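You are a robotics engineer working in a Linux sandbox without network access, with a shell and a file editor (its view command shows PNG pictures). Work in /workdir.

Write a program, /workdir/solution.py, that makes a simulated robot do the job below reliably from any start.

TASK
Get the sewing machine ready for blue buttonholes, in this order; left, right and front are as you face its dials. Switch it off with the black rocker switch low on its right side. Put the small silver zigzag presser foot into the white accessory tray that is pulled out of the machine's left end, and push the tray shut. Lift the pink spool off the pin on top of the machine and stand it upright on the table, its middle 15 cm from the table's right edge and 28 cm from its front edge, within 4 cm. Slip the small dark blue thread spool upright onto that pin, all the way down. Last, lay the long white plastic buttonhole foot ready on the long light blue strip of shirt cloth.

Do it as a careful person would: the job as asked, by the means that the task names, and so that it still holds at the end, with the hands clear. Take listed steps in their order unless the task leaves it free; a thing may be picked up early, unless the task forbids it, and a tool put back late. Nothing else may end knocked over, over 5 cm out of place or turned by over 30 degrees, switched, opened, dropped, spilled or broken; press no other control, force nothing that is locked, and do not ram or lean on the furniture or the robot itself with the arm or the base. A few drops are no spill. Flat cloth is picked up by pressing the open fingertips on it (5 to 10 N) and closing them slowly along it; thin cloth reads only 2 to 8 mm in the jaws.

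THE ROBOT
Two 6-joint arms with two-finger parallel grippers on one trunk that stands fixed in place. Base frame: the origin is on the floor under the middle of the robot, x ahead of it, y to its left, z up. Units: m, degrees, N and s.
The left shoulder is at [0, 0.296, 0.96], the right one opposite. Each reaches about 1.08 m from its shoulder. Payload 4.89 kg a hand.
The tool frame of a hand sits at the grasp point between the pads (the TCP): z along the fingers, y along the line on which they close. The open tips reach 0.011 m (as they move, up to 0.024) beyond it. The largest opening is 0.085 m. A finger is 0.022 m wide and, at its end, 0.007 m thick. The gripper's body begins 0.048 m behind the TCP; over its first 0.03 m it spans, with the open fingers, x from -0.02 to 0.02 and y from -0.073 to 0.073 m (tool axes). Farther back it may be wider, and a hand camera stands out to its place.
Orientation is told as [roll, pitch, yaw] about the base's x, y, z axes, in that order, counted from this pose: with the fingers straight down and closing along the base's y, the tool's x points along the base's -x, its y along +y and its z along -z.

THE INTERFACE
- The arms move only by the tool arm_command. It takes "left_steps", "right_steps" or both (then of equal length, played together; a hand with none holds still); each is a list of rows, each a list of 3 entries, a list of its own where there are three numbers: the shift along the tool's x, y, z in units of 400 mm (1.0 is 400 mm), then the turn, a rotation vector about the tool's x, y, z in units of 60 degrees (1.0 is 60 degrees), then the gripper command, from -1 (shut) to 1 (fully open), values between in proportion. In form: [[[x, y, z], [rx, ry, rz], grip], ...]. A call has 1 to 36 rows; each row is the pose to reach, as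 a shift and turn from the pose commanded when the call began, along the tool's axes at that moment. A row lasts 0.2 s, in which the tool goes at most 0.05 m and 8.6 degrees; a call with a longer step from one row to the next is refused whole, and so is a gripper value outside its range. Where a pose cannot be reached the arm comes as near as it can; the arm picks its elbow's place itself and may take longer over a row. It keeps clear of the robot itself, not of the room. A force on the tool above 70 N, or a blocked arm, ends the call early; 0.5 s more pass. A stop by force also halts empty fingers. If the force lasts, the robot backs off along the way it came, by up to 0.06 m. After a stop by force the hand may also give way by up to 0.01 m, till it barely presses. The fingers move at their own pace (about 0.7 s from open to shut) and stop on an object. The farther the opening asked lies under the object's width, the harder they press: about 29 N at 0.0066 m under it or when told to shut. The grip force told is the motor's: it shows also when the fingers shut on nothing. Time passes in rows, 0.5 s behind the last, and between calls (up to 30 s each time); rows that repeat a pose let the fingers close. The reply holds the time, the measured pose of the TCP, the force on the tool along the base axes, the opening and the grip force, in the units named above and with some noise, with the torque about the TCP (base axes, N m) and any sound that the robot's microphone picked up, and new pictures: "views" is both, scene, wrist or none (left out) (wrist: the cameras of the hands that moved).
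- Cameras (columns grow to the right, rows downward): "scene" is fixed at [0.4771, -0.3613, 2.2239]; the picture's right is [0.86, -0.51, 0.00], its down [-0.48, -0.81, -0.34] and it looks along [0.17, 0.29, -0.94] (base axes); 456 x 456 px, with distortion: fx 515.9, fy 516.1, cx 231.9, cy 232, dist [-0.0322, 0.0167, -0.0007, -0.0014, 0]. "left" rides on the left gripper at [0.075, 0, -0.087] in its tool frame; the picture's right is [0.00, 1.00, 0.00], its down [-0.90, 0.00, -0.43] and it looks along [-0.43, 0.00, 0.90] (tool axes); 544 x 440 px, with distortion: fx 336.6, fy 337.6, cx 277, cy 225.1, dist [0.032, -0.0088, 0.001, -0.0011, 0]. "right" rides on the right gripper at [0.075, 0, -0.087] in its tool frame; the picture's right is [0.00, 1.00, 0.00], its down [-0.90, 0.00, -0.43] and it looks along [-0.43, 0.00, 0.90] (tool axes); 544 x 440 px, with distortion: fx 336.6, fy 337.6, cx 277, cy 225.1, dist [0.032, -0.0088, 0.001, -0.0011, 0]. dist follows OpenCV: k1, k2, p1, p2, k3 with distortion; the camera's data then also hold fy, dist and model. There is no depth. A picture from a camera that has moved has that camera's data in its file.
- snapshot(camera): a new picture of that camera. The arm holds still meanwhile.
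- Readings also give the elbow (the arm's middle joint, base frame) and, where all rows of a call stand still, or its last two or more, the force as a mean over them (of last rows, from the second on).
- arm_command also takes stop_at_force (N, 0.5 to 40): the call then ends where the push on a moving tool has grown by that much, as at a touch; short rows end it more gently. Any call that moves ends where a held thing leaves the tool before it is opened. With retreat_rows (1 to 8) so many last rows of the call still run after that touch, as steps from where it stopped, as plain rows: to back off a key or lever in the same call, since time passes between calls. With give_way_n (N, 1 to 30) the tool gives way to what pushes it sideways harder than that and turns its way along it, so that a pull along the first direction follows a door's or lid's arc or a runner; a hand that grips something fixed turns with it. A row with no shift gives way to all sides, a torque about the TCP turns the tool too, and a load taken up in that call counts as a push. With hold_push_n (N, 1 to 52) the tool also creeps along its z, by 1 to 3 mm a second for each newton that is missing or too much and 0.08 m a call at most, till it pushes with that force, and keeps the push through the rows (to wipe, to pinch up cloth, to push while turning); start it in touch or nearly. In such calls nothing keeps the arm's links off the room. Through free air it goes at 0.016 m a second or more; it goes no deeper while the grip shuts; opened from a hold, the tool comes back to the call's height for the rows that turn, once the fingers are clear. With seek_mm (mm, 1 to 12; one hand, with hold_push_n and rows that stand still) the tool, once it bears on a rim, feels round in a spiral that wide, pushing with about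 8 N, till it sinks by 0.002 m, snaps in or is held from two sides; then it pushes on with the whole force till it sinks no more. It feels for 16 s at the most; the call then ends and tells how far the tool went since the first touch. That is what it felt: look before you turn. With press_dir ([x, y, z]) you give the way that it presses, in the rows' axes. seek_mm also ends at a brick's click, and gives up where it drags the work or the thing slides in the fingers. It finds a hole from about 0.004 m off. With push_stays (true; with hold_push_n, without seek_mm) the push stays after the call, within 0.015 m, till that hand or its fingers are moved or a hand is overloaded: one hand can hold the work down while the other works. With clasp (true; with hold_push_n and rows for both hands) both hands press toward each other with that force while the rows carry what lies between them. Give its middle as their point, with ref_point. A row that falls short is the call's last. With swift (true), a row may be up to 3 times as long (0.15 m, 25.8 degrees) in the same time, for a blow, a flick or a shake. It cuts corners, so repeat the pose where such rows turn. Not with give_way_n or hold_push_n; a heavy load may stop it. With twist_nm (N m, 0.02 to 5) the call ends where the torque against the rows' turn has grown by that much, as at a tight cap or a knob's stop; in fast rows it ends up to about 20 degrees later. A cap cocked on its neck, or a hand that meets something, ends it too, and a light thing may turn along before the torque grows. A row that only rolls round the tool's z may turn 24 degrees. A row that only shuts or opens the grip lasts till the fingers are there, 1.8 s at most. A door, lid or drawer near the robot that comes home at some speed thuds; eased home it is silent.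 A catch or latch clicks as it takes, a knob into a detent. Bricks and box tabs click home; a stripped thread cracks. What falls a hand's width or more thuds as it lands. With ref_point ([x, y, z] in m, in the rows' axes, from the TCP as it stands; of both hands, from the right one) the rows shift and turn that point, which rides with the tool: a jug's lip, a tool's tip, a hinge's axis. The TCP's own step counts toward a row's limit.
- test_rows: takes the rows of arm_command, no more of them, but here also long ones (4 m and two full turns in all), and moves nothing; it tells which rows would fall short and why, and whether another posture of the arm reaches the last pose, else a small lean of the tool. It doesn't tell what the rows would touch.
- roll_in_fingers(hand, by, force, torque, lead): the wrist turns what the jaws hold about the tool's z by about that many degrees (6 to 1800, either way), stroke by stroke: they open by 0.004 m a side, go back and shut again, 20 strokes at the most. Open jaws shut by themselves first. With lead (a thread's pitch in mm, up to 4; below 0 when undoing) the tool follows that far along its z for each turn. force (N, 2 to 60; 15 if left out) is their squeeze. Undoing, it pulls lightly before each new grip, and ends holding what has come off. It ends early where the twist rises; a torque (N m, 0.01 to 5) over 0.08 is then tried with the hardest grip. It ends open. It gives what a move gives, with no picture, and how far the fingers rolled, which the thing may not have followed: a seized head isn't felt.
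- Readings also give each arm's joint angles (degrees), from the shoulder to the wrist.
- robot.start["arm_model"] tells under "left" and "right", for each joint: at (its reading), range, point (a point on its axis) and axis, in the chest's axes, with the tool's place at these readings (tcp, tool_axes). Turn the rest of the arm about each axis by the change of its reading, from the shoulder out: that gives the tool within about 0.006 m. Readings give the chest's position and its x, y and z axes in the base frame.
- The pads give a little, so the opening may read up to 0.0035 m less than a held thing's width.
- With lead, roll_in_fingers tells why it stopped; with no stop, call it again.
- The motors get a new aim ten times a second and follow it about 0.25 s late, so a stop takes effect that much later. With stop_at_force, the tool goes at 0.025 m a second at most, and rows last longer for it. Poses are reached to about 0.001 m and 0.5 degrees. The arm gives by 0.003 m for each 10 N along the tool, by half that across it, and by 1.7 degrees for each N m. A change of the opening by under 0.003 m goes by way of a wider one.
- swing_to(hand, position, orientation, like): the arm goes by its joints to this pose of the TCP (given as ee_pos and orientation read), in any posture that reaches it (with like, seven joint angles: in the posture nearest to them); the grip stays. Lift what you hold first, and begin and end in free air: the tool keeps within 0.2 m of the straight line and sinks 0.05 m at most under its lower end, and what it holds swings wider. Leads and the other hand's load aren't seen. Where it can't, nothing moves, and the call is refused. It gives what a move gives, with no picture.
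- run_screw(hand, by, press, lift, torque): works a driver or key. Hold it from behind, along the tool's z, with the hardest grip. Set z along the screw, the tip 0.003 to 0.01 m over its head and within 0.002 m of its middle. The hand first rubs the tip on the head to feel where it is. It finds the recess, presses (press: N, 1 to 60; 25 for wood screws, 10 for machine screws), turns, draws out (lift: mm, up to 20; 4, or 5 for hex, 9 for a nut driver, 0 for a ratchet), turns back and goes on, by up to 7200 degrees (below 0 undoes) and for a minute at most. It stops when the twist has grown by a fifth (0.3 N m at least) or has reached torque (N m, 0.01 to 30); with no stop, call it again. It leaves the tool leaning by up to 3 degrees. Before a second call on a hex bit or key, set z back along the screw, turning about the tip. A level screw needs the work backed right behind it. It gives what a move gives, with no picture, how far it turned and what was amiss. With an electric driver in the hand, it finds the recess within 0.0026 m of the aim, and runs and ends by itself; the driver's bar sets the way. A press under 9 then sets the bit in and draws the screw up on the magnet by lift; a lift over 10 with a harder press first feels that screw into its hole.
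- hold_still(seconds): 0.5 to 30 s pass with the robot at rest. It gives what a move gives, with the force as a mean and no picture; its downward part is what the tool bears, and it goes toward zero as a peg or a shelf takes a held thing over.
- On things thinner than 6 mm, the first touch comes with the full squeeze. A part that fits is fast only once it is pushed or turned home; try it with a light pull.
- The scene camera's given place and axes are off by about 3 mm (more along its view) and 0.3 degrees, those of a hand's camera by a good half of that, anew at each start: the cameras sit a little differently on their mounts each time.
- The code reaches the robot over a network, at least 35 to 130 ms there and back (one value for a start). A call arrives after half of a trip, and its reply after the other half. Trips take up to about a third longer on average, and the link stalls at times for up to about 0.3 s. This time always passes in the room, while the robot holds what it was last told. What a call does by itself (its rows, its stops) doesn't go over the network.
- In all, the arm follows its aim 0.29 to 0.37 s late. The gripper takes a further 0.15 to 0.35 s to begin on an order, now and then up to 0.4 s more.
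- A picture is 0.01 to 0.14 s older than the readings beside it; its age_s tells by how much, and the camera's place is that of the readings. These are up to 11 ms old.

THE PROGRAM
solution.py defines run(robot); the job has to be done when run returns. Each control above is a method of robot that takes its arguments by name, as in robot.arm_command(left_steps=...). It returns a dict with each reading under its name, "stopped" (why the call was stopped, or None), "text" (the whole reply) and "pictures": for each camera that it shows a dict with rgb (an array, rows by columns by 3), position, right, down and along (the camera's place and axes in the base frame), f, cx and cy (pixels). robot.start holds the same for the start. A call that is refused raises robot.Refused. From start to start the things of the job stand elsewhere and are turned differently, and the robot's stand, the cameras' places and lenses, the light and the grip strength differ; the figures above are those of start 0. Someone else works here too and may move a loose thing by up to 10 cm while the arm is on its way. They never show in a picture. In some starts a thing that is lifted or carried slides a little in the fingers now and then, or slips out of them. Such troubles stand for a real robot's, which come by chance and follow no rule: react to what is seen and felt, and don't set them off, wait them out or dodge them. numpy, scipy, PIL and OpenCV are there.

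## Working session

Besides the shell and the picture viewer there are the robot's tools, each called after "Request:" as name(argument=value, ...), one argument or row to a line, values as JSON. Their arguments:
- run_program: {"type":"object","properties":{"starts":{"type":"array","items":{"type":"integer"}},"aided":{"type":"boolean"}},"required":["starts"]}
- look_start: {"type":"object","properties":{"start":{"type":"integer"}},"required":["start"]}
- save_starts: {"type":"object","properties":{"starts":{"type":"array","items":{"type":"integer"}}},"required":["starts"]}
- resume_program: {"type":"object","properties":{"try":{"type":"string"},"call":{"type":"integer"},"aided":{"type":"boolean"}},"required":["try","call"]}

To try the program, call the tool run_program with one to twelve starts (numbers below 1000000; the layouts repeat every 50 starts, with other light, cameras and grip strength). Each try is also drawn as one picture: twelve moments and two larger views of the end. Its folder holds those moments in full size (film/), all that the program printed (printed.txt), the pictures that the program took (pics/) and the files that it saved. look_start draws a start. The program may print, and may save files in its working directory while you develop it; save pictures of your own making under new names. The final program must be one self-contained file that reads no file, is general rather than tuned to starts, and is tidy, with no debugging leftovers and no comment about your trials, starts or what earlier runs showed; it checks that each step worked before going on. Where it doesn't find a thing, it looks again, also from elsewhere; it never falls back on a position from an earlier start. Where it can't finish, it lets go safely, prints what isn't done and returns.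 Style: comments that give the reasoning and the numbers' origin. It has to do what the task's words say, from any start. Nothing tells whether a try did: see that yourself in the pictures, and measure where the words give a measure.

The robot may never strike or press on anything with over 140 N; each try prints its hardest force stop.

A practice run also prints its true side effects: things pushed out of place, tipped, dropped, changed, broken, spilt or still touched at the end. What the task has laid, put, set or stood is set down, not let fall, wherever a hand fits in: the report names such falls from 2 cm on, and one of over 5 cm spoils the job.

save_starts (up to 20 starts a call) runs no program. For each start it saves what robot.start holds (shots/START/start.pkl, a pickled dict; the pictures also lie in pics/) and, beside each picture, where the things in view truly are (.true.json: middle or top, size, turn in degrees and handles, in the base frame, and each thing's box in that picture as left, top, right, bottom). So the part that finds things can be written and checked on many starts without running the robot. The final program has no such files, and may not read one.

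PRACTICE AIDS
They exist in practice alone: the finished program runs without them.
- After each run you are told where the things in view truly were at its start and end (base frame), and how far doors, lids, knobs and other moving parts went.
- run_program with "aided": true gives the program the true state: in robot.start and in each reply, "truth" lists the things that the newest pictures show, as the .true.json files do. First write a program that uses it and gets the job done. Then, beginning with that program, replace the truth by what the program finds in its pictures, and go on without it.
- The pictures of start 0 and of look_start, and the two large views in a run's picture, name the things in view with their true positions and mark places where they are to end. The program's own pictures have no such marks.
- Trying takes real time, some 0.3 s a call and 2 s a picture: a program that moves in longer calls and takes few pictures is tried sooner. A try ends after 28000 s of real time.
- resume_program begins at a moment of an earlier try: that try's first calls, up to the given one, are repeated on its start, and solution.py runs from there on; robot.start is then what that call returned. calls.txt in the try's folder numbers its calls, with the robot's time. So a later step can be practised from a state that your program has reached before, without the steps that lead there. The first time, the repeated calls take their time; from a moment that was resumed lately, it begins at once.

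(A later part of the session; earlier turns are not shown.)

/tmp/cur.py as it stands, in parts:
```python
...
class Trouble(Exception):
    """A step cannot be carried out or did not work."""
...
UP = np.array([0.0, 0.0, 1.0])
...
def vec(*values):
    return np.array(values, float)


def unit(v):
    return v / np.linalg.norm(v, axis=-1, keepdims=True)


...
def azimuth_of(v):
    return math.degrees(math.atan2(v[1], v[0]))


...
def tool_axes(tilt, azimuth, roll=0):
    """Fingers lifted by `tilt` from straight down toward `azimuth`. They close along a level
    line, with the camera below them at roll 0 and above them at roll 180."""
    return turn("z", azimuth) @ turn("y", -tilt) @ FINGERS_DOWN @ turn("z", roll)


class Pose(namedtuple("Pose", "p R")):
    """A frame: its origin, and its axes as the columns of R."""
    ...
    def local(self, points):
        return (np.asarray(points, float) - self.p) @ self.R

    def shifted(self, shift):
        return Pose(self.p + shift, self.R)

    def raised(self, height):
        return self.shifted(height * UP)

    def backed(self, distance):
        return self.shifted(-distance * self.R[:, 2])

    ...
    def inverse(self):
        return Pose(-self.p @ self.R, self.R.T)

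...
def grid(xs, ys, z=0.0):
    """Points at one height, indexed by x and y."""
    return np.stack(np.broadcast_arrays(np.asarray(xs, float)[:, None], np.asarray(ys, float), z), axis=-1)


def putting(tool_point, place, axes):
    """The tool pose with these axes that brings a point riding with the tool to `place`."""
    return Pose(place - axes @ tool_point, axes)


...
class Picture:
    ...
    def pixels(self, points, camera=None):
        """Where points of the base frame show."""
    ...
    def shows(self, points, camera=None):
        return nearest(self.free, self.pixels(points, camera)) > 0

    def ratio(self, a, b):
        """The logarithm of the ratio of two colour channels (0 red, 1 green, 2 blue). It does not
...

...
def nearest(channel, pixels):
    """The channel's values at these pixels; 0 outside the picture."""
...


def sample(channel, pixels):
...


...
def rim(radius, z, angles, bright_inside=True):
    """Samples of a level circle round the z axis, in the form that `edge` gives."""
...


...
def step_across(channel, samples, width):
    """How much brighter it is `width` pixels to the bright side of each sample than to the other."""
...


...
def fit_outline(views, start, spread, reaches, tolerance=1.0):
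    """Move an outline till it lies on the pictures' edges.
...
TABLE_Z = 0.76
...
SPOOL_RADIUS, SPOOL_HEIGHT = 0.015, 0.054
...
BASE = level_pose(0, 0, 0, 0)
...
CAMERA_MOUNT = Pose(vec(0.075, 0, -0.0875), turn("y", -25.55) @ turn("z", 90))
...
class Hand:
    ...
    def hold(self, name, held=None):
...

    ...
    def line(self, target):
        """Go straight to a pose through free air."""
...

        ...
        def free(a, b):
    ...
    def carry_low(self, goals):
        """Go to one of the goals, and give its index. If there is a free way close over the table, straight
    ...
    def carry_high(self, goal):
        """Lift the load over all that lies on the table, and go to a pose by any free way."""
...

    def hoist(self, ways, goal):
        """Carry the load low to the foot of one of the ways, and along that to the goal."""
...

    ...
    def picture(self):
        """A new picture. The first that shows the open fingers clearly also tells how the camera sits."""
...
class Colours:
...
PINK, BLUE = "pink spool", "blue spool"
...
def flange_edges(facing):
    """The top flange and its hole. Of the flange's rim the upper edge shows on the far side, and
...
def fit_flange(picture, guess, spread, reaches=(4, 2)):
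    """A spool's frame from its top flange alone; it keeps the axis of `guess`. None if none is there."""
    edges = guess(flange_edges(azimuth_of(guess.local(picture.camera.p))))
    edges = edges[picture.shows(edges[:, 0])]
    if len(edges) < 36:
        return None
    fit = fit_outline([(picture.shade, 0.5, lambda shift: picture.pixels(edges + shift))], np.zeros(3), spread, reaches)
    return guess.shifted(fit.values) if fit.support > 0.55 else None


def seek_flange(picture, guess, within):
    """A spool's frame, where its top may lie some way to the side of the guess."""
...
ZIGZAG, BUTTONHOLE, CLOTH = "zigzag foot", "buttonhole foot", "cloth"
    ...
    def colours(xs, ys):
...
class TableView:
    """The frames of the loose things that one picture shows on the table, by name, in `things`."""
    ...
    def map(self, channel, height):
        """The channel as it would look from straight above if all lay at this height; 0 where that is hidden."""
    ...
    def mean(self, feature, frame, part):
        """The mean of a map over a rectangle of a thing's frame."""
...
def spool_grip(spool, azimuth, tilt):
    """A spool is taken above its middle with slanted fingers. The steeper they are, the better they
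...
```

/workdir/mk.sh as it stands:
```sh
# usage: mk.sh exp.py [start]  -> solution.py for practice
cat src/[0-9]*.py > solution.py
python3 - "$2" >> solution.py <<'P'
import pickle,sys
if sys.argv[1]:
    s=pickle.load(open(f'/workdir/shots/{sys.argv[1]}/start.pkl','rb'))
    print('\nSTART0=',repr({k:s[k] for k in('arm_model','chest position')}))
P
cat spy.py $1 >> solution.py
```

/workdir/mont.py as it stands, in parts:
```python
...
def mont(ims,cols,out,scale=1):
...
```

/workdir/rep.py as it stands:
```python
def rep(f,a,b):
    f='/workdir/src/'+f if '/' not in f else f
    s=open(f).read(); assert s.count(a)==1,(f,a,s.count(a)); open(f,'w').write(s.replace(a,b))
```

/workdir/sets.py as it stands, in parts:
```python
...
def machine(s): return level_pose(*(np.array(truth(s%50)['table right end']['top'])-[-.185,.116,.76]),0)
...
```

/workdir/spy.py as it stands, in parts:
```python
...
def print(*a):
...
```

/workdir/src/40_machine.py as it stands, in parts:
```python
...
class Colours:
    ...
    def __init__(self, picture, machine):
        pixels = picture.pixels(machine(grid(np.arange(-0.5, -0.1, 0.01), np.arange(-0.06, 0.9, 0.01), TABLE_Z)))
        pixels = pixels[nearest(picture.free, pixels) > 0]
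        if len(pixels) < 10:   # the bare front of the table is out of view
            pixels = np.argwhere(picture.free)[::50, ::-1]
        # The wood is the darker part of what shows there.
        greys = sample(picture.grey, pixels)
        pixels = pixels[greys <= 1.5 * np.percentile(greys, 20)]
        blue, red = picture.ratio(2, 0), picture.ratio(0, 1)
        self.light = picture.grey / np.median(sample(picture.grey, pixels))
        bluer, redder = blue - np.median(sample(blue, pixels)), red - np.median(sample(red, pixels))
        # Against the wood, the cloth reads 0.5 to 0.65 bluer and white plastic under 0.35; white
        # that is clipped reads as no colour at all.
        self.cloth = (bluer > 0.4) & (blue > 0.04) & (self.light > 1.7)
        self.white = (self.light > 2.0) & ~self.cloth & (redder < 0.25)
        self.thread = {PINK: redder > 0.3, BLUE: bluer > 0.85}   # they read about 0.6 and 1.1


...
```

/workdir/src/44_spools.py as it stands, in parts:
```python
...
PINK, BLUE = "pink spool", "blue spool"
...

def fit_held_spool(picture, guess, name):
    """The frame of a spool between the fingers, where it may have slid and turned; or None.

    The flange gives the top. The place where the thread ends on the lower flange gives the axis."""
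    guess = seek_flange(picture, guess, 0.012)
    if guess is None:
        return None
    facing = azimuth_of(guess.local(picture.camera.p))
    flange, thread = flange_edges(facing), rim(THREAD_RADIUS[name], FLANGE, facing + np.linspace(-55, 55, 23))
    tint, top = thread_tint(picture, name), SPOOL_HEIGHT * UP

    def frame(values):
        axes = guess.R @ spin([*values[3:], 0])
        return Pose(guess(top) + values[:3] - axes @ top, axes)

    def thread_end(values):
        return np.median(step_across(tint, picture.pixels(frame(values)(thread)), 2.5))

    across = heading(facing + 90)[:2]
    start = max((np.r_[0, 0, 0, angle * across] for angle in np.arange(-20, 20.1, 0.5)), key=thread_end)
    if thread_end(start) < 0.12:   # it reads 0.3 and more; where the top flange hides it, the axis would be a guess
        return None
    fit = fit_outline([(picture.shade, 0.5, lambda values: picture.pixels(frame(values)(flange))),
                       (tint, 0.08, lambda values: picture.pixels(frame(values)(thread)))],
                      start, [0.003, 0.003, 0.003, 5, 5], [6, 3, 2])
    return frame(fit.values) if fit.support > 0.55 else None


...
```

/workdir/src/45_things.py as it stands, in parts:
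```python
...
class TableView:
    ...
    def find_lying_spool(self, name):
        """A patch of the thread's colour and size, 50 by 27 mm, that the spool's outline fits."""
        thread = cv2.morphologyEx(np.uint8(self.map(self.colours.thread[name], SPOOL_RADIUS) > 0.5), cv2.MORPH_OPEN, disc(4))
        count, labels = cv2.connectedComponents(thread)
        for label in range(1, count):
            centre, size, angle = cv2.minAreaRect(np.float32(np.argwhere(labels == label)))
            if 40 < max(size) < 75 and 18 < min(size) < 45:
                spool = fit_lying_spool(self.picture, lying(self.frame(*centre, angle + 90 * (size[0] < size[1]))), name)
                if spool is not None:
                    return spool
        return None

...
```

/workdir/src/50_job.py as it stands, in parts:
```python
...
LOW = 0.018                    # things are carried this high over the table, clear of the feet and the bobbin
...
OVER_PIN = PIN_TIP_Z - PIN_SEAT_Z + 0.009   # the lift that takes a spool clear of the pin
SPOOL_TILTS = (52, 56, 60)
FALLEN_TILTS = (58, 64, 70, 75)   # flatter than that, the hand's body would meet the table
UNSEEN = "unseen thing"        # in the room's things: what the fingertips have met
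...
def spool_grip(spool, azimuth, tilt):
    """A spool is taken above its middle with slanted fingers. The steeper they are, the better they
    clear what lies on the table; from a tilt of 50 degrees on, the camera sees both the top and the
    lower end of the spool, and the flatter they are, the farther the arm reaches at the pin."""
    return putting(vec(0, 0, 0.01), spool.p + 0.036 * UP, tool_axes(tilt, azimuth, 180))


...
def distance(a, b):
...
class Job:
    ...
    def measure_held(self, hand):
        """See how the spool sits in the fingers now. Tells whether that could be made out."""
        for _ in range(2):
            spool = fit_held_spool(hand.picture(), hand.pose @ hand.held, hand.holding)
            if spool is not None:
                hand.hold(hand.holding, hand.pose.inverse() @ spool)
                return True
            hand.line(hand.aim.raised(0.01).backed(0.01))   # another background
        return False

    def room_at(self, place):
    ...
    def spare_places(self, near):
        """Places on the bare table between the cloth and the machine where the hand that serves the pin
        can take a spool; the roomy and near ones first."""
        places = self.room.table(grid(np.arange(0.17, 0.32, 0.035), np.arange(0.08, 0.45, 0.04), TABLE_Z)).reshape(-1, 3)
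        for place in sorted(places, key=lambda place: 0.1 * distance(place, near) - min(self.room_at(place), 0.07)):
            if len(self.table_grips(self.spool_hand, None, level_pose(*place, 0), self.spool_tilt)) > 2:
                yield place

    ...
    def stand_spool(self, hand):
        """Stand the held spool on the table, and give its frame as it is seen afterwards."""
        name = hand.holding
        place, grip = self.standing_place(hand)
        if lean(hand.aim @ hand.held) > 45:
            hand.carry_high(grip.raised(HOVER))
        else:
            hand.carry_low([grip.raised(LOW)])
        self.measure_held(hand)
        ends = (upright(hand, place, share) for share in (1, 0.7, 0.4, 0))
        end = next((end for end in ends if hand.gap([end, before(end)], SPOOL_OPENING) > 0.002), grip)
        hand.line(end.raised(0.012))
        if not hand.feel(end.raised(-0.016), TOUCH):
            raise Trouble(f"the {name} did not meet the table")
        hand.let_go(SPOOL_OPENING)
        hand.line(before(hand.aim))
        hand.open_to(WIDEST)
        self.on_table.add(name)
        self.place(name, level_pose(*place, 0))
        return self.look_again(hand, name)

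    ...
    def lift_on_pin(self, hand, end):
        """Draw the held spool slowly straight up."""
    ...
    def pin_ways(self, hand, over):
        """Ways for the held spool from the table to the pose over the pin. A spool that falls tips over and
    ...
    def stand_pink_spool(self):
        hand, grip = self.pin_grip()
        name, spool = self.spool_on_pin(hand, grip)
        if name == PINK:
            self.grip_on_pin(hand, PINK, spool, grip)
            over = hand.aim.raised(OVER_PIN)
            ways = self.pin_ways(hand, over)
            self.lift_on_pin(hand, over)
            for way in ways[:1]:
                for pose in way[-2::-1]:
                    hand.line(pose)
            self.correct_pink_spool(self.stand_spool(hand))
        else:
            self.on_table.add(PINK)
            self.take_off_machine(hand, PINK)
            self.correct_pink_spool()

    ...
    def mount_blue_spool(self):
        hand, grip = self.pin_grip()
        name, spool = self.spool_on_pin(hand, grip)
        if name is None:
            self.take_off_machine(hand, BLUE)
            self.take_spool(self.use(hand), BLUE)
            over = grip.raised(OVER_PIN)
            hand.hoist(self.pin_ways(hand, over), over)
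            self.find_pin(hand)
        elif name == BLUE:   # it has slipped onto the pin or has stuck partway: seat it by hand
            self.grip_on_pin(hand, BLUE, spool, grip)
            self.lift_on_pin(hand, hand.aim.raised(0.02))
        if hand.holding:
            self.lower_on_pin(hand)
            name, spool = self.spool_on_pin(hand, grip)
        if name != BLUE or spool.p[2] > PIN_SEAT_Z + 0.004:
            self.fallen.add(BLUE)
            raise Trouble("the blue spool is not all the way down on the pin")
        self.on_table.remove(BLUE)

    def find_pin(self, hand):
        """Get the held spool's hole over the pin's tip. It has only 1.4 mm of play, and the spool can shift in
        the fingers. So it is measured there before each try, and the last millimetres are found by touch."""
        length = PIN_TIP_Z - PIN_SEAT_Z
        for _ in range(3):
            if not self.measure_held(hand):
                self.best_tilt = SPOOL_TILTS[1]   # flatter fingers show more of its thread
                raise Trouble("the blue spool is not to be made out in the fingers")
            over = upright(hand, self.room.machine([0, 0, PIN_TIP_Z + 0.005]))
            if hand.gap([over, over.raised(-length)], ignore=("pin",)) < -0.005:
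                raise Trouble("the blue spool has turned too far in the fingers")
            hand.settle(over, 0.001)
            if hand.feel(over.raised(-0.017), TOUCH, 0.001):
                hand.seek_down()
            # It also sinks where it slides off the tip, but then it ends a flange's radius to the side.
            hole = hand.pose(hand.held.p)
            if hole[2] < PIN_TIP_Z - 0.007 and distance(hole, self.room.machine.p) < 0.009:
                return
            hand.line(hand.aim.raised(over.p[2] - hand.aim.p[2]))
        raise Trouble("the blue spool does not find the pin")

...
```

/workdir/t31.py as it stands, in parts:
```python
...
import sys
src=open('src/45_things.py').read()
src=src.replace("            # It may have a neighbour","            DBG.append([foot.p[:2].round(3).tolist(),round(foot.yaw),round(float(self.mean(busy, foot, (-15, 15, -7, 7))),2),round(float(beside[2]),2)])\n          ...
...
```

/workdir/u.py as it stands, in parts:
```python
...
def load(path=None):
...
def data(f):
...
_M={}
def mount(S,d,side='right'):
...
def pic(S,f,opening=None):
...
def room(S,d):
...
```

View /workdir/v/a.png

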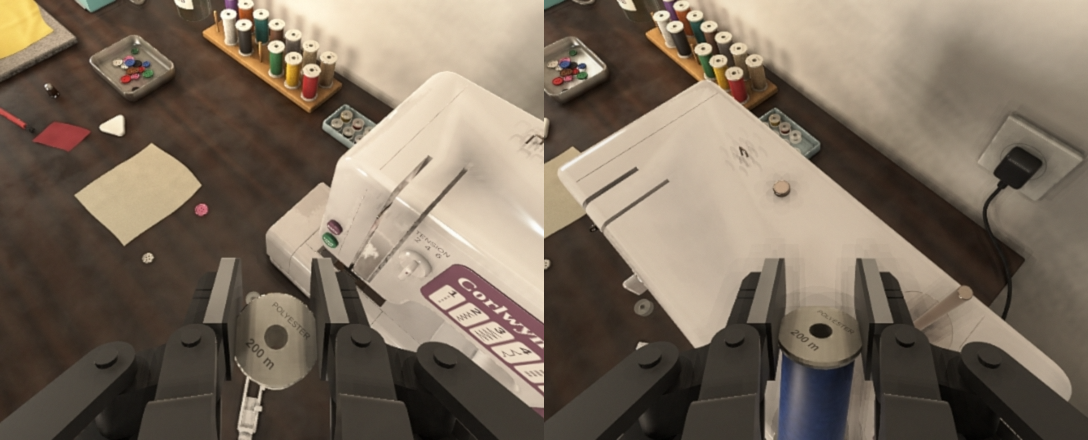

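```bash
cd /workdir && cat > t51.py <<'E'
from u import *
import pickle,time,u
from mont import mont
S=load(); globals().update({k:v for k,v in vars(S).items() if not k.startswith('__') and k not in('cv2','np')})
sel=pickle.load(open('/tmp/sel.pkl','rb'))
def plane(picture,guess,tool,absolute):
    edges = guess(flange_edges(azimuth_of(guess.local(picture.camera.p))))
    forward=unit(tool.R[:,2]*[1,1,0])
    shifts = np.array([a*forward+b*UP for a in np.arange(-0.02,0.0121,0.0007) for b in np.arange(-0.026,0.0081,0.002)])
    st=step_across(picture.shade, picture.pixels(edges + shifts[:, None, None]).reshape(-1, 3, 2), 2.5)
    st=np.abs(st) if absolute else st
    sc=st.clip(-3,3).reshape(len(shifts), -1).mean(axis=1)
    return guess.shifted(shifts[sc.argmax()]),sc.max()
def sup(picture, guess, spread, reaches=(8,4,2)):
    edges = guess(flange_edges(azimuth_of(guess.local(picture.camera.p))))
    edges = edges[picture.shows(edges[:, 0])]
    fit = fit_outline([(picture.shade, 0.5, lambda shift: picture.pixels(edges + shift))], np.zeros(3), spread, reaches)
    return len(edges),round(fit.support,2),guess.shifted(fit.values)
ims=[]
for f in ['runs/058_start204/pics/232_right.png','runs/059_start204/pics/234_right.png']+[sel[k][0] for k in (71,73,77,78,79,1,28,84,85,87)]:
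    if '058' in f or '059' in f: u._M[os.path.dirname(os.path.dirname(f)),'right']=mount(S,'runs/057_start204')
    p=pic(S,f,0.028); j=data(f); R=np.column_stack([j['right'],j['down'],j['along']]); tool=Pose(np.array(j['position']),R)@CAMERA_MOUNT.inverse()
    guess=tool@spool_grip(BASE,0,52).inverse()
    mm=lambda s: s and (1000*guess.local(s.p)).round(1).tolist()
    print(f[5:],[mm(seek_flange(p,guess.raised(-s),.012)) for s in (0,.016)])
    for ab in (0,1):
        g,sc=plane(p,guess,tool,ab); n,s,h=sup(p,g,[.004]*3,(4,2)); print('     ',ab,mm(g),round(float(sc),2),n,s,mm(h))
    im=cv2.resize(np.uint8(255*(p.rgb[...,::-1]/255)**.7*(0.6+0.4*p.free[...,None])),None,fx=2,fy=2)
    for z,r in ((SPOOL_HEIGHT,.015),(SPOOL_HEIGHT,.0039)):
        for q in p.pixels(h(rim(r,z,range(0,360,10))[:,0])): cv2.circle(im,tuple(np.int32(2*q+.5)),1,(0,255,0),-1)
    ims.append(im[440:800,400:700])
mont(ims,6,'v/a.png',0.7)
E
python t51.py
```

```text
058_start204/pics/232_right.png [None, [-12.1, 0.1, -17.9]]
      0 [-12.3, -0.1, -14.0] 2.17 40 0.88 [-12.1, 0.1, -17.8]
      1 [-12.3, -0.1, -16.0] 2.34 41 0.88 [-12.1, 0.1, -17.9]
059_start204/pics/234_right.png [None, None]
      0 [-6.7, -0.1, -26.0] 0.96 43 0.23 [-6.3, -1.8, -28.6]
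      1 [-13.0, -0.1, -8.0] 1.45 38 0.26 [-14.4, -0.0, -2.5]
057_start204/pics/235_right.png [None, None]
      0 [-13.1, 0.1, -9.9] 1.12 38 0.24 [-13.5, -0.0, -10.3]
      1 [-13.1, 0.1, -9.9] 1.53 38 0.24 [-13.5, -0.0, -10.3]
057_start204/pics/241_right.png [None, None]
      0 [-13.0, -0.1, -10.0] 0.88 38 0.21 [-13.9, -0.1, -7.9]
      1 [-12.3, -0.0, 8.0] 1.46 34 0.18 [-12.8, -0.4, 13.4]
057_start205/pics/209_right.png [None, None]
      0 [-9.5, -0.2, -4.1] 0.86 37 0.32 [-6.6, 0.0, -15.2]
      1 [-5.9, -0.4, -20.0] 1.58 41 0.32 [-6.0, 0.0, -17.4]
057_start205/pics/211_right.png [[-5.5, -0.0, -18.9], [-5.5, -0.0, -19.0]]
      0 [-8.8, -0.0, -2.0] 1.06 37 0.7 [-5.5, -0.0, -18.9]
      1 [-6.0, -0.0, -18.0] 1.79 40 0.68 [-5.5, -0.0, -19.1]
057_start205/pics/215_right.png [[-6.5, -0.0, -19.7], [-6.5, -0.0, -19.8]]
      0 [-5.4, 0.2, -26.0] 2.2 42 0.86 [-6.5, -0.0, -19.8]
      1 [-6.1, 0.1, -20.0] 2.36 41 0.85 [-6.5, -0.0, -19.7]
038_start169/pics/160_right.png [[-2.0, -0.0, -3.1], [-2.0, -0.0, -3.1]]
      0 [-1.1, -0.0, -6.0] 2.68 37 0.81 [-2.0, 0.0, -3.0]
      1 [-1.1, -0.0, -6.0] 2.68 37 0.81 [-2.0, 0.0, -3.0]
049_start169/pics/170_right.png [[-0.6, 0.2, -3.8], [0.4, 0.2, -6.2]]
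      0 [1.7, 0.0, -10.0] 2.88 38 0.79 [0.4, 0.2, -6.1]
      1 [1.7, 0.0, -10.0] 2.88 38 0.79 [0.4, 0.2, -6.1]
057_start207/pics/120_right.png [[-3.2, 0.0, 0.6], [-2.1, 0.0, -2.2]]
      0 [-1.1, 0.0, -6.0] 2.91 37 0.86 [-2.1, 0.0, -2.2]
      1 [-1.1, 0.0, -6.0] 2.91 37 0.86 [-2.1, 0.0, -2.2]
057_start207/pics/159_right.png [[0.6, 0.1, -3.2], [0.6, 0.1, -3.1]]
      0 [1.0, 0.0, -4.0] 2.8 37 0.84 [0.6, 0.1, -3.2]
      1 [1.0, 0.0, -4.0] 2.8 37 0.84 [0.6, 0.1, -3.2]
057_start208/pics/153_right.png [[0.8, 0.0, -3.5], [0.8, 0.0, -3.4]]
      0 [1.0, -0.0, -4.0] 2.84 37 0.84 [0.8, 0.0, -3.5]
      1 [1.0, -0.0, -4.0] 2.84 37 0.84 [0.8, 0.0, -3.5]
```

View /workdir/v/a.png

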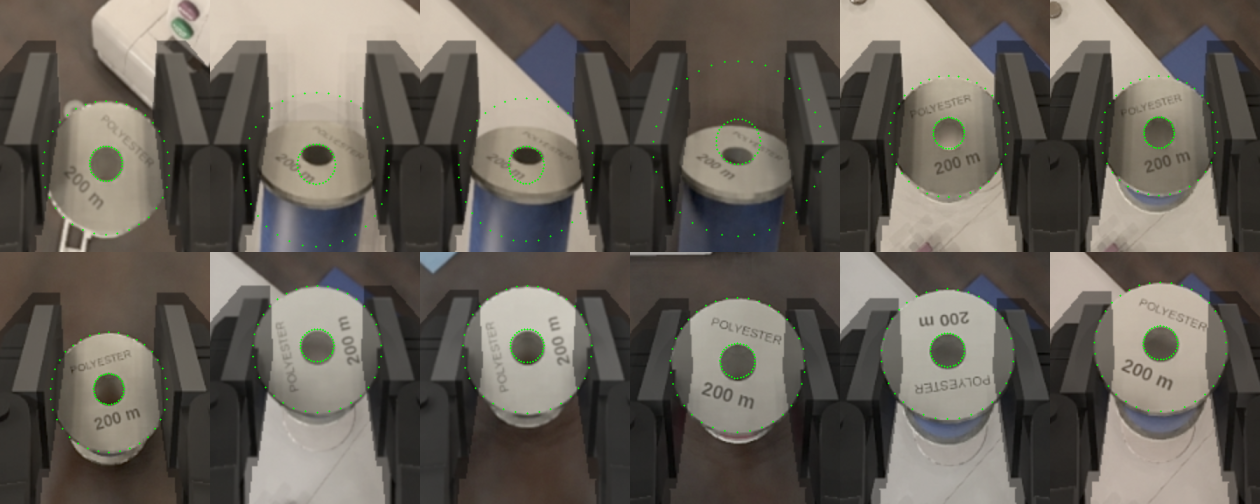

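```bash
cd /workdir && cat > t52.py <<'E'
from u import *
import pickle
from multiprocessing import Pool
S=load(); globals().update({k:v for k,v in vars(S).items() if not k.startswith('__') and k not in('cv2','np')})
def one(d):
    try:
        fs=[f for f in sorted(glob.glob(f'{d}/pics/*.png')) if not os.path.basename(f).startswith('000')]
        if len(fs)<20: return None
        r=room(S,d); r.tray_out=.1; out=[]
        for f in fs[2:5]+fs[7:10]:
            p=pic(S,f); v=TableView(p,r,{BLUE,CLOTH})
            blue=p.ratio(2,0)
            thr=blue[v.colours.thread[BLUE]]
            px=p.pixels(r.machine(grid(np.arange(-0.5,-0.1,0.01),np.arange(-0.06,0.9,0.01),TABLE_Z))); px=px[nearest(p.free,px)>0]
            g=sample(p.grey,px); px=px[g<=1.5*np.percentile(g,20)]; bluer=blue-np.median(sample(blue,px))
            a=b=np.nan; w=np.nan
            if BLUE in v.things:
                s=v.things[BLUE]; fa=azimuth_of(s.local(p.camera.p)); e=s.local(p.camera.p)
                if np.hypot(*e[:2])>.4*e[2]:
                    a=np.median(sample(bluer,p.pixels(s([rim(.0124,z,fa+vec(-45,-20,0,20,45))[:,0] for z in np.arange(.008,.03,.004)]))))
            if CLOTH in v.things:
                b=np.percentile(sample(bluer,p.pixels(v.things[CLOTH](grid(np.linspace(-.1,.1,30),np.linspace(-.03,.03,10))))),95)
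            out.append((a,b,np.median(sample(p.grey,px))))
        o=np.array(out); return d,np.nanmin(o[:,0]),np.nanmax(o[:,1]),o[:,2].min()
    except Exception as e: return None
import warnings; warnings.simplefilter('ignore')
with Pool(os.cpu_count()) as P: R=[x for x in P.map(one,[os.path.dirname(x) for x in sorted(glob.glob('runs/*/pics'))]) if x]
print(len(R),os.cpu_count())
print('thread',[(d[5:],round(a,2),round(b,2),round(g)) for d,a,b,g in sorted([r for r in R if r[1]==r[1]],key=lambda r:r[1])[:8]])
print('cloth',[(d[5:],round(a,2),round(b,2),round(g)) for d,a,b,g in sorted([r for r in R if r[2]==r[2]],key=lambda r:-r[2])[:8]])
E
time python t52.py 2>&1 | sed 's/np.float..//g'
```

```text
44 2
thread [('038_start185', (0.76), (0.6), 35), ('052_start239', (0.78), (0.61), 44), ('038_start172', (0.81), (0.59), 40), ('057_start207', (0.87), (0.58), 36), ('052_start222', (0.87), (0.58), 48), ('038_start189', (0.88), (0.6), 37), ('052_start259', (0.95), (0.58), 41), ('057_start211', (0.95), (0.6), 37)]
cloth [('053_start198', (nan), (0.65), 38), ('038_start184', (nan), (0.65), 34), ('057_start214', (nan), (0.64), 39), ('038_start181', (nan), (0.63), 37), ('053_start192', (nan), (0.63), 48), ('057_start205', (nan), (0.62), 43), ('052_start202', (nan), (0.62), 43), ('038_start186', (nan), (0.62), 39)]
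real	1m23.396s
user	2m25.955s
sys	0m14.572s
```

```bash
cd /workdir && cp -r src src_bak_1510 && python - <<'E'
from rep import rep
rep('40_machine.py','''self.thread = {PINK: redder > 0.3, BLUE: bluer > 0.85}   # they read about 0.6 and 1.1''',
 '''self.thread = {PINK: redder > 0.3, BLUE: bluer > 0.7}   # they read about 0.6 and, by the light, 0.76 to 1.1''')
rep('45_things.py','''        """A patch of the thread's colour and size, 50 by 27 mm, that the spool's outline fits."""''',
 '''        """A patch of the thread's colour that the spool's outline fits. The thread is 50 by 27 mm, but
        its shaded side may show no colour."""''')
rep('45_things.py','if 40 < max(size) < 75 and 18 < min(size) < 45:','if 35 < max(size) < 75 and 12 < min(size) < 45:')
rep('44_spools.py','''def fit_held_spool(picture, guess, name):
    """The frame of a spool between the fingers, where it may have slid and turned; or None.

    The flange gives the top. The place where the thread ends on the lower flange gives the axis."""
    guess = seek_flange(picture, guess, 0.012)
    if guess is None:
        return None
    facing''','''def seek_held_flange(picture, guess):
    """The frame of a spool between the fingers, by its top alone; or None. It may have slid down till
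    it hangs by its flange."""
    picture.free[:] = 1   # the flange is nearer to the camera than the pads
    return seek_flange(picture, guess, 0.012) or seek_flange(picture, guess.raised(-0.016), 0.012)


def fit_held_spool(picture, guess, name):
    """The frame of a held spool whose top has been found, with the axis that it may have turned to; or None.
    The place where the thread ends on the lower flange gives that axis."""
    facing''')
rep('50_job.py','''SPOOL_TILTS = (52, 56, 60)
''','''SPOOL_GRIP_Z, PAD_MIDDLE = 0.036, vec(0, 0, 0.01)   # that point of the tool takes a spool this far above its underside
SPOOL_TILTS = (52, 56, 60)
''')
rep('50_job.py','''    return putting(vec(0, 0, 0.01), spool.p + 0.036 * UP, tool_axes(tilt, azimuth, 180))
''','''    return putting(PAD_MIDDLE, spool.p + SPOOL_GRIP_Z * UP, tool_axes(tilt, azimuth, 180))


def sunk(hand):
    """How far the held spool has slid down out of that grip."""
    return max(hand.held.local(PAD_MIDDLE)[2] - SPOOL_GRIP_Z, 0)
''')
rep('50_job.py','''        """See how the spool sits in the fingers now. Tells whether that could be made out."""
        for _ in range(2):
            spool = fit_held_spool(hand.picture(), hand.pose @ hand.held, hand.holding)
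            if spool is not None:
                hand.hold(hand.holding, hand.pose.inverse() @ spool)
                return True
            hand.line(hand.aim.raised(0.01).backed(0.01))   # another background
        return False
''','''        """See how the spool sits in the fingers now. Tells whether its axis could be made out as well as its top."""
        for again in (False, True):
            if again:
                hand.line(hand.aim.raised(0.012))   # another background
            picture = hand.picture()
            top = seek_held_flange(picture, hand.pose @ hand.held)
            if top is not None:
                spool = fit_held_spool(picture, top, hand.holding)
                hand.hold(hand.holding, hand.pose.inverse() @ (spool or top))
                if spool is not None:
                    return True
        return False

    def check_blue_spool(self, hand):
        """Only a spool that is well held and can be measured goes to the pin; any other is stood and taken anew."""
        if not self.measure_held(hand) or sunk(hand) > 0.012:   # at 18 mm it hangs by its flange
            self.best_tilt = SPOOL_TILTS[1]   # flatter fingers show more of its thread
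            raise Trouble("the blue spool has slid in the fingers")
''')
rep('50_job.py','''        can take a spool; the roomy and near ones first."""
        places = self.room.table(grid(np.arange(0.17, 0.32, 0.035), np.arange(0.08, 0.45, 0.04), TABLE_Z)).reshape(-1, 3)
        for place in sorted(places, key=lambda place: 0.1 * distance(place, near) - min(self.room_at(place), 0.07)):
''','''        can take a spool. First come the roomy and near ones from which it would not roll off the table's end."""
        def merit(place):
            return min(self.room_at(place), 0.06) + 0.4 * min(self.room.table.local(place)[1], 0.2) - 0.1 * distance(place, near)

        places = self.room.table(grid(np.arange(0.17, 0.32, 0.035), np.arange(0.08, 0.45, 0.04), TABLE_Z)).reshape(-1, 3)
        for place in sorted(places, key=merit, reverse=True):
''')
rep('50_job.py','''            hand.carry_low([grip.raised(LOW)])
        self.measure_held(hand)''','''            hand.carry_low([grip.raised(LOW + sunk(hand))])
        self.measure_held(hand)''')
rep('50_job.py','''            over = hand.aim.raised(OVER_PIN)
            ways = self.pin_ways(hand, over)
            self.lift_on_pin(hand, over)
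            for way in ways[:1]:
''','''            over = hand.aim.raised(OVER_PIN)
            self.lift_on_pin(hand, over)
            self.measure_held(hand)
            if sunk(hand) > 0.005:   # it may not be off the pin yet
                self.lift_on_pin(hand, over.raised(sunk(hand)))
            for way in self.pin_ways(hand, hand.aim)[:1]:
''')
rep('50_job.py','''            over = grip.raised(OVER_PIN)
            hand.hoist(self.pin_ways(hand, over), over)
            self.find_pin(hand)
''','''            self.carry_to_pin(hand, grip.raised(OVER_PIN))
            self.find_pin(hand)
''')
rep('50_job.py','''    def find_pin(self, hand):''','''    def carry_to_pin(self, hand, over):
        ways = self.pin_ways(hand, over)
        if not ways:
            return hand.carry_high(over)
        way = ways[hand.carry_low([way[0] for way in ways])]
        hand.line(way[1])
        self.check_blue_spool(hand)   # one that hangs lower than is thought would catch on the machine's edge
        for pose in way[1:]:
            hand.line(pose.raised(sunk(hand)))

    def find_pin(self, hand):''')
rep('50_job.py','''            if not self.measure_held(hand):
                self.best_tilt = SPOOL_TILTS[1]   # flatter fingers show more of its thread
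                raise Trouble("the blue spool is not to be made out in the fingers")
''','''            self.check_blue_spool(hand)
''')
E
python t46.py; grep -n "def gripper_balls" -A28 src/20_arm.py; grep -n "def joints" -A32 src/20_arm.py
```

```text
[ 0.81934946 -0.02543645  0.        ] [ 0.30311165 -0.09872409  0.        ] 0.08776164591958888
251 {'pink spool': (array([0.301, 0.138, 0.787]), 0), 'blue spool': (array([0.207, 0.047, 0.775]), 90)} [(array([209.,  48.]), array([20., 49.]))] [ 0.303 -0.099  0.76 ]
254 {'pink spool': (array([0.301, 0.137, 0.787]), 0), 'blue spool': (array([0.207, 0.046, 0.775]), 90)} [(array([211.,  44.]), array([19., 47.]))] [ 0.303 -0.099  0.76 ]
257 {'pink spool': (array([0.3  , 0.137, 0.787]), 0), 'blue spool': (array([0.207, 0.047, 0.775]), 90)} [(array([209.,  44.]), array([19., 47.]))] [ 0.303 -0.099  0.76 ]
264 {'pink spool': (array([0.301, 0.137, 0.787]), 0), 'blue spool': (array([0.207, 0.047, 0.775]), 90)} [(array([210.,  42.]), array([47., 21.]))] [ 0.303 -0.099  0.76 ]
267 {'pink spool': (array([0.301, 0.137, 0.787]), 0), 'blue spool': (array([0.206, 0.047, 0.775]), 90)} [(array([212.,  38.]), array([45., 23.]))] [ 0.303 -0.099  0.76 ]
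287 {'blue spool': (array([0.21 , 0.046, 0.775]), 90)} [(array([209.,  44.]), array([22., 48.]))] [ 0.303 -0.099  0.76 ]
301 {'pink spool': (array([0.3  , 0.137, 0.787]), 0), 'blue spool': (array([0.206, 0.046, 0.775]), 90)} [(array([210.,  47.]), array([19., 47.]))] [ 0.303 -0.099  0.76 ]
304 {'pink spool': (array([0.3  , 0.138, 0.787]), 0), 'blue spool': (array([0.207, 0.047, 0.775]), 90)} [(array([209.,  47.]), array([20., 47.]))] [ 0.303 -0.099  0.76 ]
334 {'blue spool': (array([0.208, 0.046, 0.775]), 90)} [(array([209.,  43.]), array([21., 47.]))] [ 0.303 -0.099  0.76 ]
17:def gripper_balls(opening):
18-    """Balls (x, y, z, radius; tool frame) that cover the hand: first the pads, then the rest."""
19-    tip, half = tip_length(opening), opening / 2
20-    pads = [(x, side * (half + 0.004), tip - back, 0.004)
21-            for side in (-1, 1) for x in (-0.007, 0.007) for back in (0.004, 0.016, 0.03)]
22-    rest = [(0, 0, -0.11, 0.04), (-0.04, 0, -0.115, 0.022), (0.08, 0, -0.095, 0.026), (0.055, 0, -0.12, 0.015)]
23-    for side in (-1, 1):
24-        rest += [(0, side * 0.058, -0.072, 0.016), (0, side * 0.018, -0.085, 0.028)]
25-        for x in (-1, 1):
26-            rest += [(x * 0.013, side * (half + 0.0075), tip - 0.0445, 0.0065),
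27-                     (x * 0.013, side * (half / 2 + 0.01), tip / 2 - 0.06, 0.0065),
28-                     (x * 0.008, side * (half + 0.0255), tip - 0.051, 0.0065)]
29-    return np.array(pads), np.array(rest)
30-
31-
32-class Arm:
33-    """Closed-form kinematics of one arm, with the elbow up and the wrist as at the start.
34-
35-    The lengths come from robot.start["arm_model"]. The left arm is the right one's mirror image."""
36-
37-    def __init__(self, start, side):
38-        model = start["arm_model"][side]
39-        joints = [0, 1, 3, 4, 5, 6]   # the third of the seven readings is not a joint
40-        self.mirror = MIRROR if side == "left" else np.eye(3)
41-        points = (np.array(model["point"])[joints] + start["chest position"]) @ self.mirror
42-        tcp = (np.array(model["tcp"]) + start["chest position"]) @ self.mirror
43-        across = heading(model["at"][0] + 90)
44-        self.shoulder = points[0]
45-        self.limits = np.array(model["range"], float)[joints]
57:    def joints(self, pose, spare=0.006):
58-        """The joint angles for a pose, or None. `spare` of the stretch is kept, as the model is
59-        good to 6 mm only."""
60-        axes = self.mirror @ pose.R @ self.mirror
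61-        tool_x, tool_z = axes[:, 0], axes[:, 2]
62-        wrist = pose.p @ self.mirror - self.hand * tool_z - self.shoulder
63-        far = math.hypot(wrist[0], wrist[1])
64-        if far < self.offset + 0.1:
65-            return None
66-        pan = azimuth_of(wrist) - math.degrees(math.asin(self.offset / far))
67-        out, across = heading(pan), heading(pan + 90)
68-        z_out, z_across, z_up = tool_z @ out, tool_z @ across, tool_z[2]
69-        level = math.hypot(z_out, z_up)
70-        if level < 0.26:   # within 15 degrees of the wrist's dead point
71-            return None
72-        link_out, link_up = -z_up / level, z_out / level
73-        a, b = wrist @ out - self.link * link_out, wrist[2] - self.link * link_up
74-        stretch = math.hypot(a, b)
75-        if not 0.2 < stretch < self.upper + self.fore - spare:
76-            return None
77-        elbow = math.acos((stretch ** 2 - self.upper ** 2 - self.fore ** 2) / (2 * self.upper * self.fore))
78-        lift = math.atan2(a, b) - math.atan2(self.fore * math.sin(elbow), self.upper + self.fore * math.cos(elbow))
79-        back = -(link_out * out + link_up * UP)
80-        roll = math.atan2(-(back @ axes[:, 1]), back @ tool_x)
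81-        angles = np.degrees([math.radians(pan), lift, elbow, lift + elbow + math.atan2(link_up, link_out),
82-                             math.acos(z_across), roll])
83-        within = (angles > self.limits[:, 0] + 2) & (angles < self.limits[:, 1] - 2)
84-        return angles if within.all() else None
85-
86-    def chain(self, angles):
87-        """The tool's pose and balls (x, y, z, radius) along the links, for these joint angles."""
88-        pan, lift, elbow, pitch, bend, roll = angles
89-        out, across = heading(pan), heading(pan + 90)
```

```bash
cd /workdir && cat > t53.py <<'E'
from u import *
import pickle,time,u
O=load('final_1510.py'); S=load(); globals().update({k:v for k,v in vars(S).items() if not k.startswith('__') and k not in('cv2','np')})
sel=pickle.load(open('/tmp/sel.pkl','rb')); ds=[]; sk=[]
class H: pass
for k,f in [(-1,'runs/058_start204/pics/232_right.png')]+[(k,s[0]) for k,s in enumerate(sel) if k not in(69,100)]:
    if '058' in f: u._M[os.path.dirname(os.path.dirname(f)),'right']=mount(S,'runs/057_start204')
    j=data(f); R=np.column_stack([j['right'],j['down'],j['along']]); tool=Pose(np.array(j['position']),R)@CAMERA_MOUNT.inverse()
    tilt=np.degrees(np.arccos(-tool.R[2,2])); tilt=min((52,56,60),key=lambda t:abs(t-tilt))
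    name=BLUE if (tool.p[2]>1 or k in(28,73,74,79)) else PINK
    guess=tool@spool_grip(BASE,0,tilt).inverse()
    old=O.fit_held_spool(pic(S,f,0.028),guess,name)
    p=pic(S,f,0.028); top=seek_held_flange(p,guess); new=top and fit_held_spool(p,top,name)
    h=H(); h.held=top and tool.inverse()@(new or top); s=top and round(1000*sunk(h),1)
    if old and new: ds.append(np.abs(old.p-new.p)*1000); sk.append(s)
    if not(old and new) or s>7 or distance(old.p,new.p)>.0003: print(k,f[5:],name,'old',bool(old),'top',bool(top),'new',bool(new),'sunk',s,old and new and (1000*(old.p-new.p)).round(1))
print(len(ds),np.mean(ds,0),np.max(ds,0),np.percentile(sk,[0,25,50,75,90,100]))
E
python t53.py
```

```text
-1 058_start204/pics/232_right.png blue spool old False top True new False sunk 18.0 None
1 038_start169/pics/160_right.png blue spool old False top True new False sunk 3.2 None
24 040_start169/pics/161_right.png blue spool old False top True new False sunk 6.5 None
25 049_start169/pics/163_right.png blue spool old False top True new False sunk 6.5 None
26 049_start169/pics/164_right.png blue spool old False top True new False sunk 6.5 None
27 049_start169/pics/166_right.png blue spool old False top True new False sunk 6.5 None
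71 057_start204/pics/235_right.png blue spool old False top False new False sunk None None
72 057_start204/pics/237_right.png blue spool old False top False new False sunk None None
73 057_start204/pics/241_right.png blue spool old False top False new False sunk None None
74 057_start204/pics/243_right.png blue spool old False top False new False sunk None None
77 057_start205/pics/209_right.png blue spool old False top False new False sunk None None
78 057_start205/pics/211_right.png blue spool old True top False new False sunk None None
79 057_start205/pics/215_right.png blue spool old True top True new True sunk 19.2 [-0. -0.  0.]
83 057_start207/pics/118_right.png pink spool old False top True new False sunk 2.2 None
84 057_start207/pics/120_right.png pink spool old False top True new False sunk 2.2 None
88 [0.00081771 0.00077674 0.01410525] [0.03981382 0.03083382 0.77049721] [ 0.     0.9    1.5    2.325  2.9   19.2  ]
```

```bash
cd /workdir && python - <<'E'
from rep import rep
rep('44_spools.py','''    picture.free[:] = 1   # the flange is nearer to the camera than the pads
''','')
rep('44_spools.py','''    if len(edges) < 36:
''','''    if len(edges) < 33:   # of fewer, the hole's 18 alone would make up the share asked for below
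''')
E
python t53.py; sed -n 5,12p src/20_arm.py; python -m pyflakes /tmp/cur.py 2>&1 | head
```

```text
-1 058_start204/pics/232_right.png blue spool old False top True new False sunk 17.9 None
1 038_start169/pics/160_right.png blue spool old False top True new False sunk 3.1 None
24 040_start169/pics/161_right.png blue spool old False top True new False sunk 6.4 None
25 049_start169/pics/163_right.png blue spool old False top True new False sunk 6.4 None
26 049_start169/pics/164_right.png blue spool old False top True new False sunk 6.4 None
27 049_start169/pics/166_right.png blue spool old False top True new False sunk 6.5 None
71 057_start204/pics/235_right.png blue spool old False top False new False sunk None None
72 057_start204/pics/237_right.png blue spool old False top False new False sunk None None
73 057_start204/pics/241_right.png blue spool old False top False new False sunk None None
74 057_start204/pics/243_right.png blue spool old False top False new False sunk None None
77 057_start205/pics/209_right.png blue spool old False top False new False sunk None None
78 057_start205/pics/211_right.png blue spool old True top True new True sunk 19.0 [0. 0. 0.]
79 057_start205/pics/215_right.png blue spool old True top True new True sunk 19.2 [0. 0. 0.]
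83 057_start207/pics/118_right.png pink spool old False top True new False sunk 0 None
84 057_start207/pics/120_right.png pink spool old False top True new False sunk 0 None
89 [0. 0. 0.] [0. 0. 0.] [ 0.   0.9  1.5  2.4  2.9 19.2]
WIDEST = 0.085
FINGER_HALF_WIDTH = 0.011
FINGER_THICKNESS = 0.0075
MIRROR = np.diag([1.0, -1.0, 1.0])


def tip_length(opening):
    """How far the fingertips reach beyond the TCP. They swing on links of 57.5 mm, which gives
python3.13: No module named pyflakes
```

```bash
cd /workdir && sh mk.sh e_none.py
```

```text
(no output)
```

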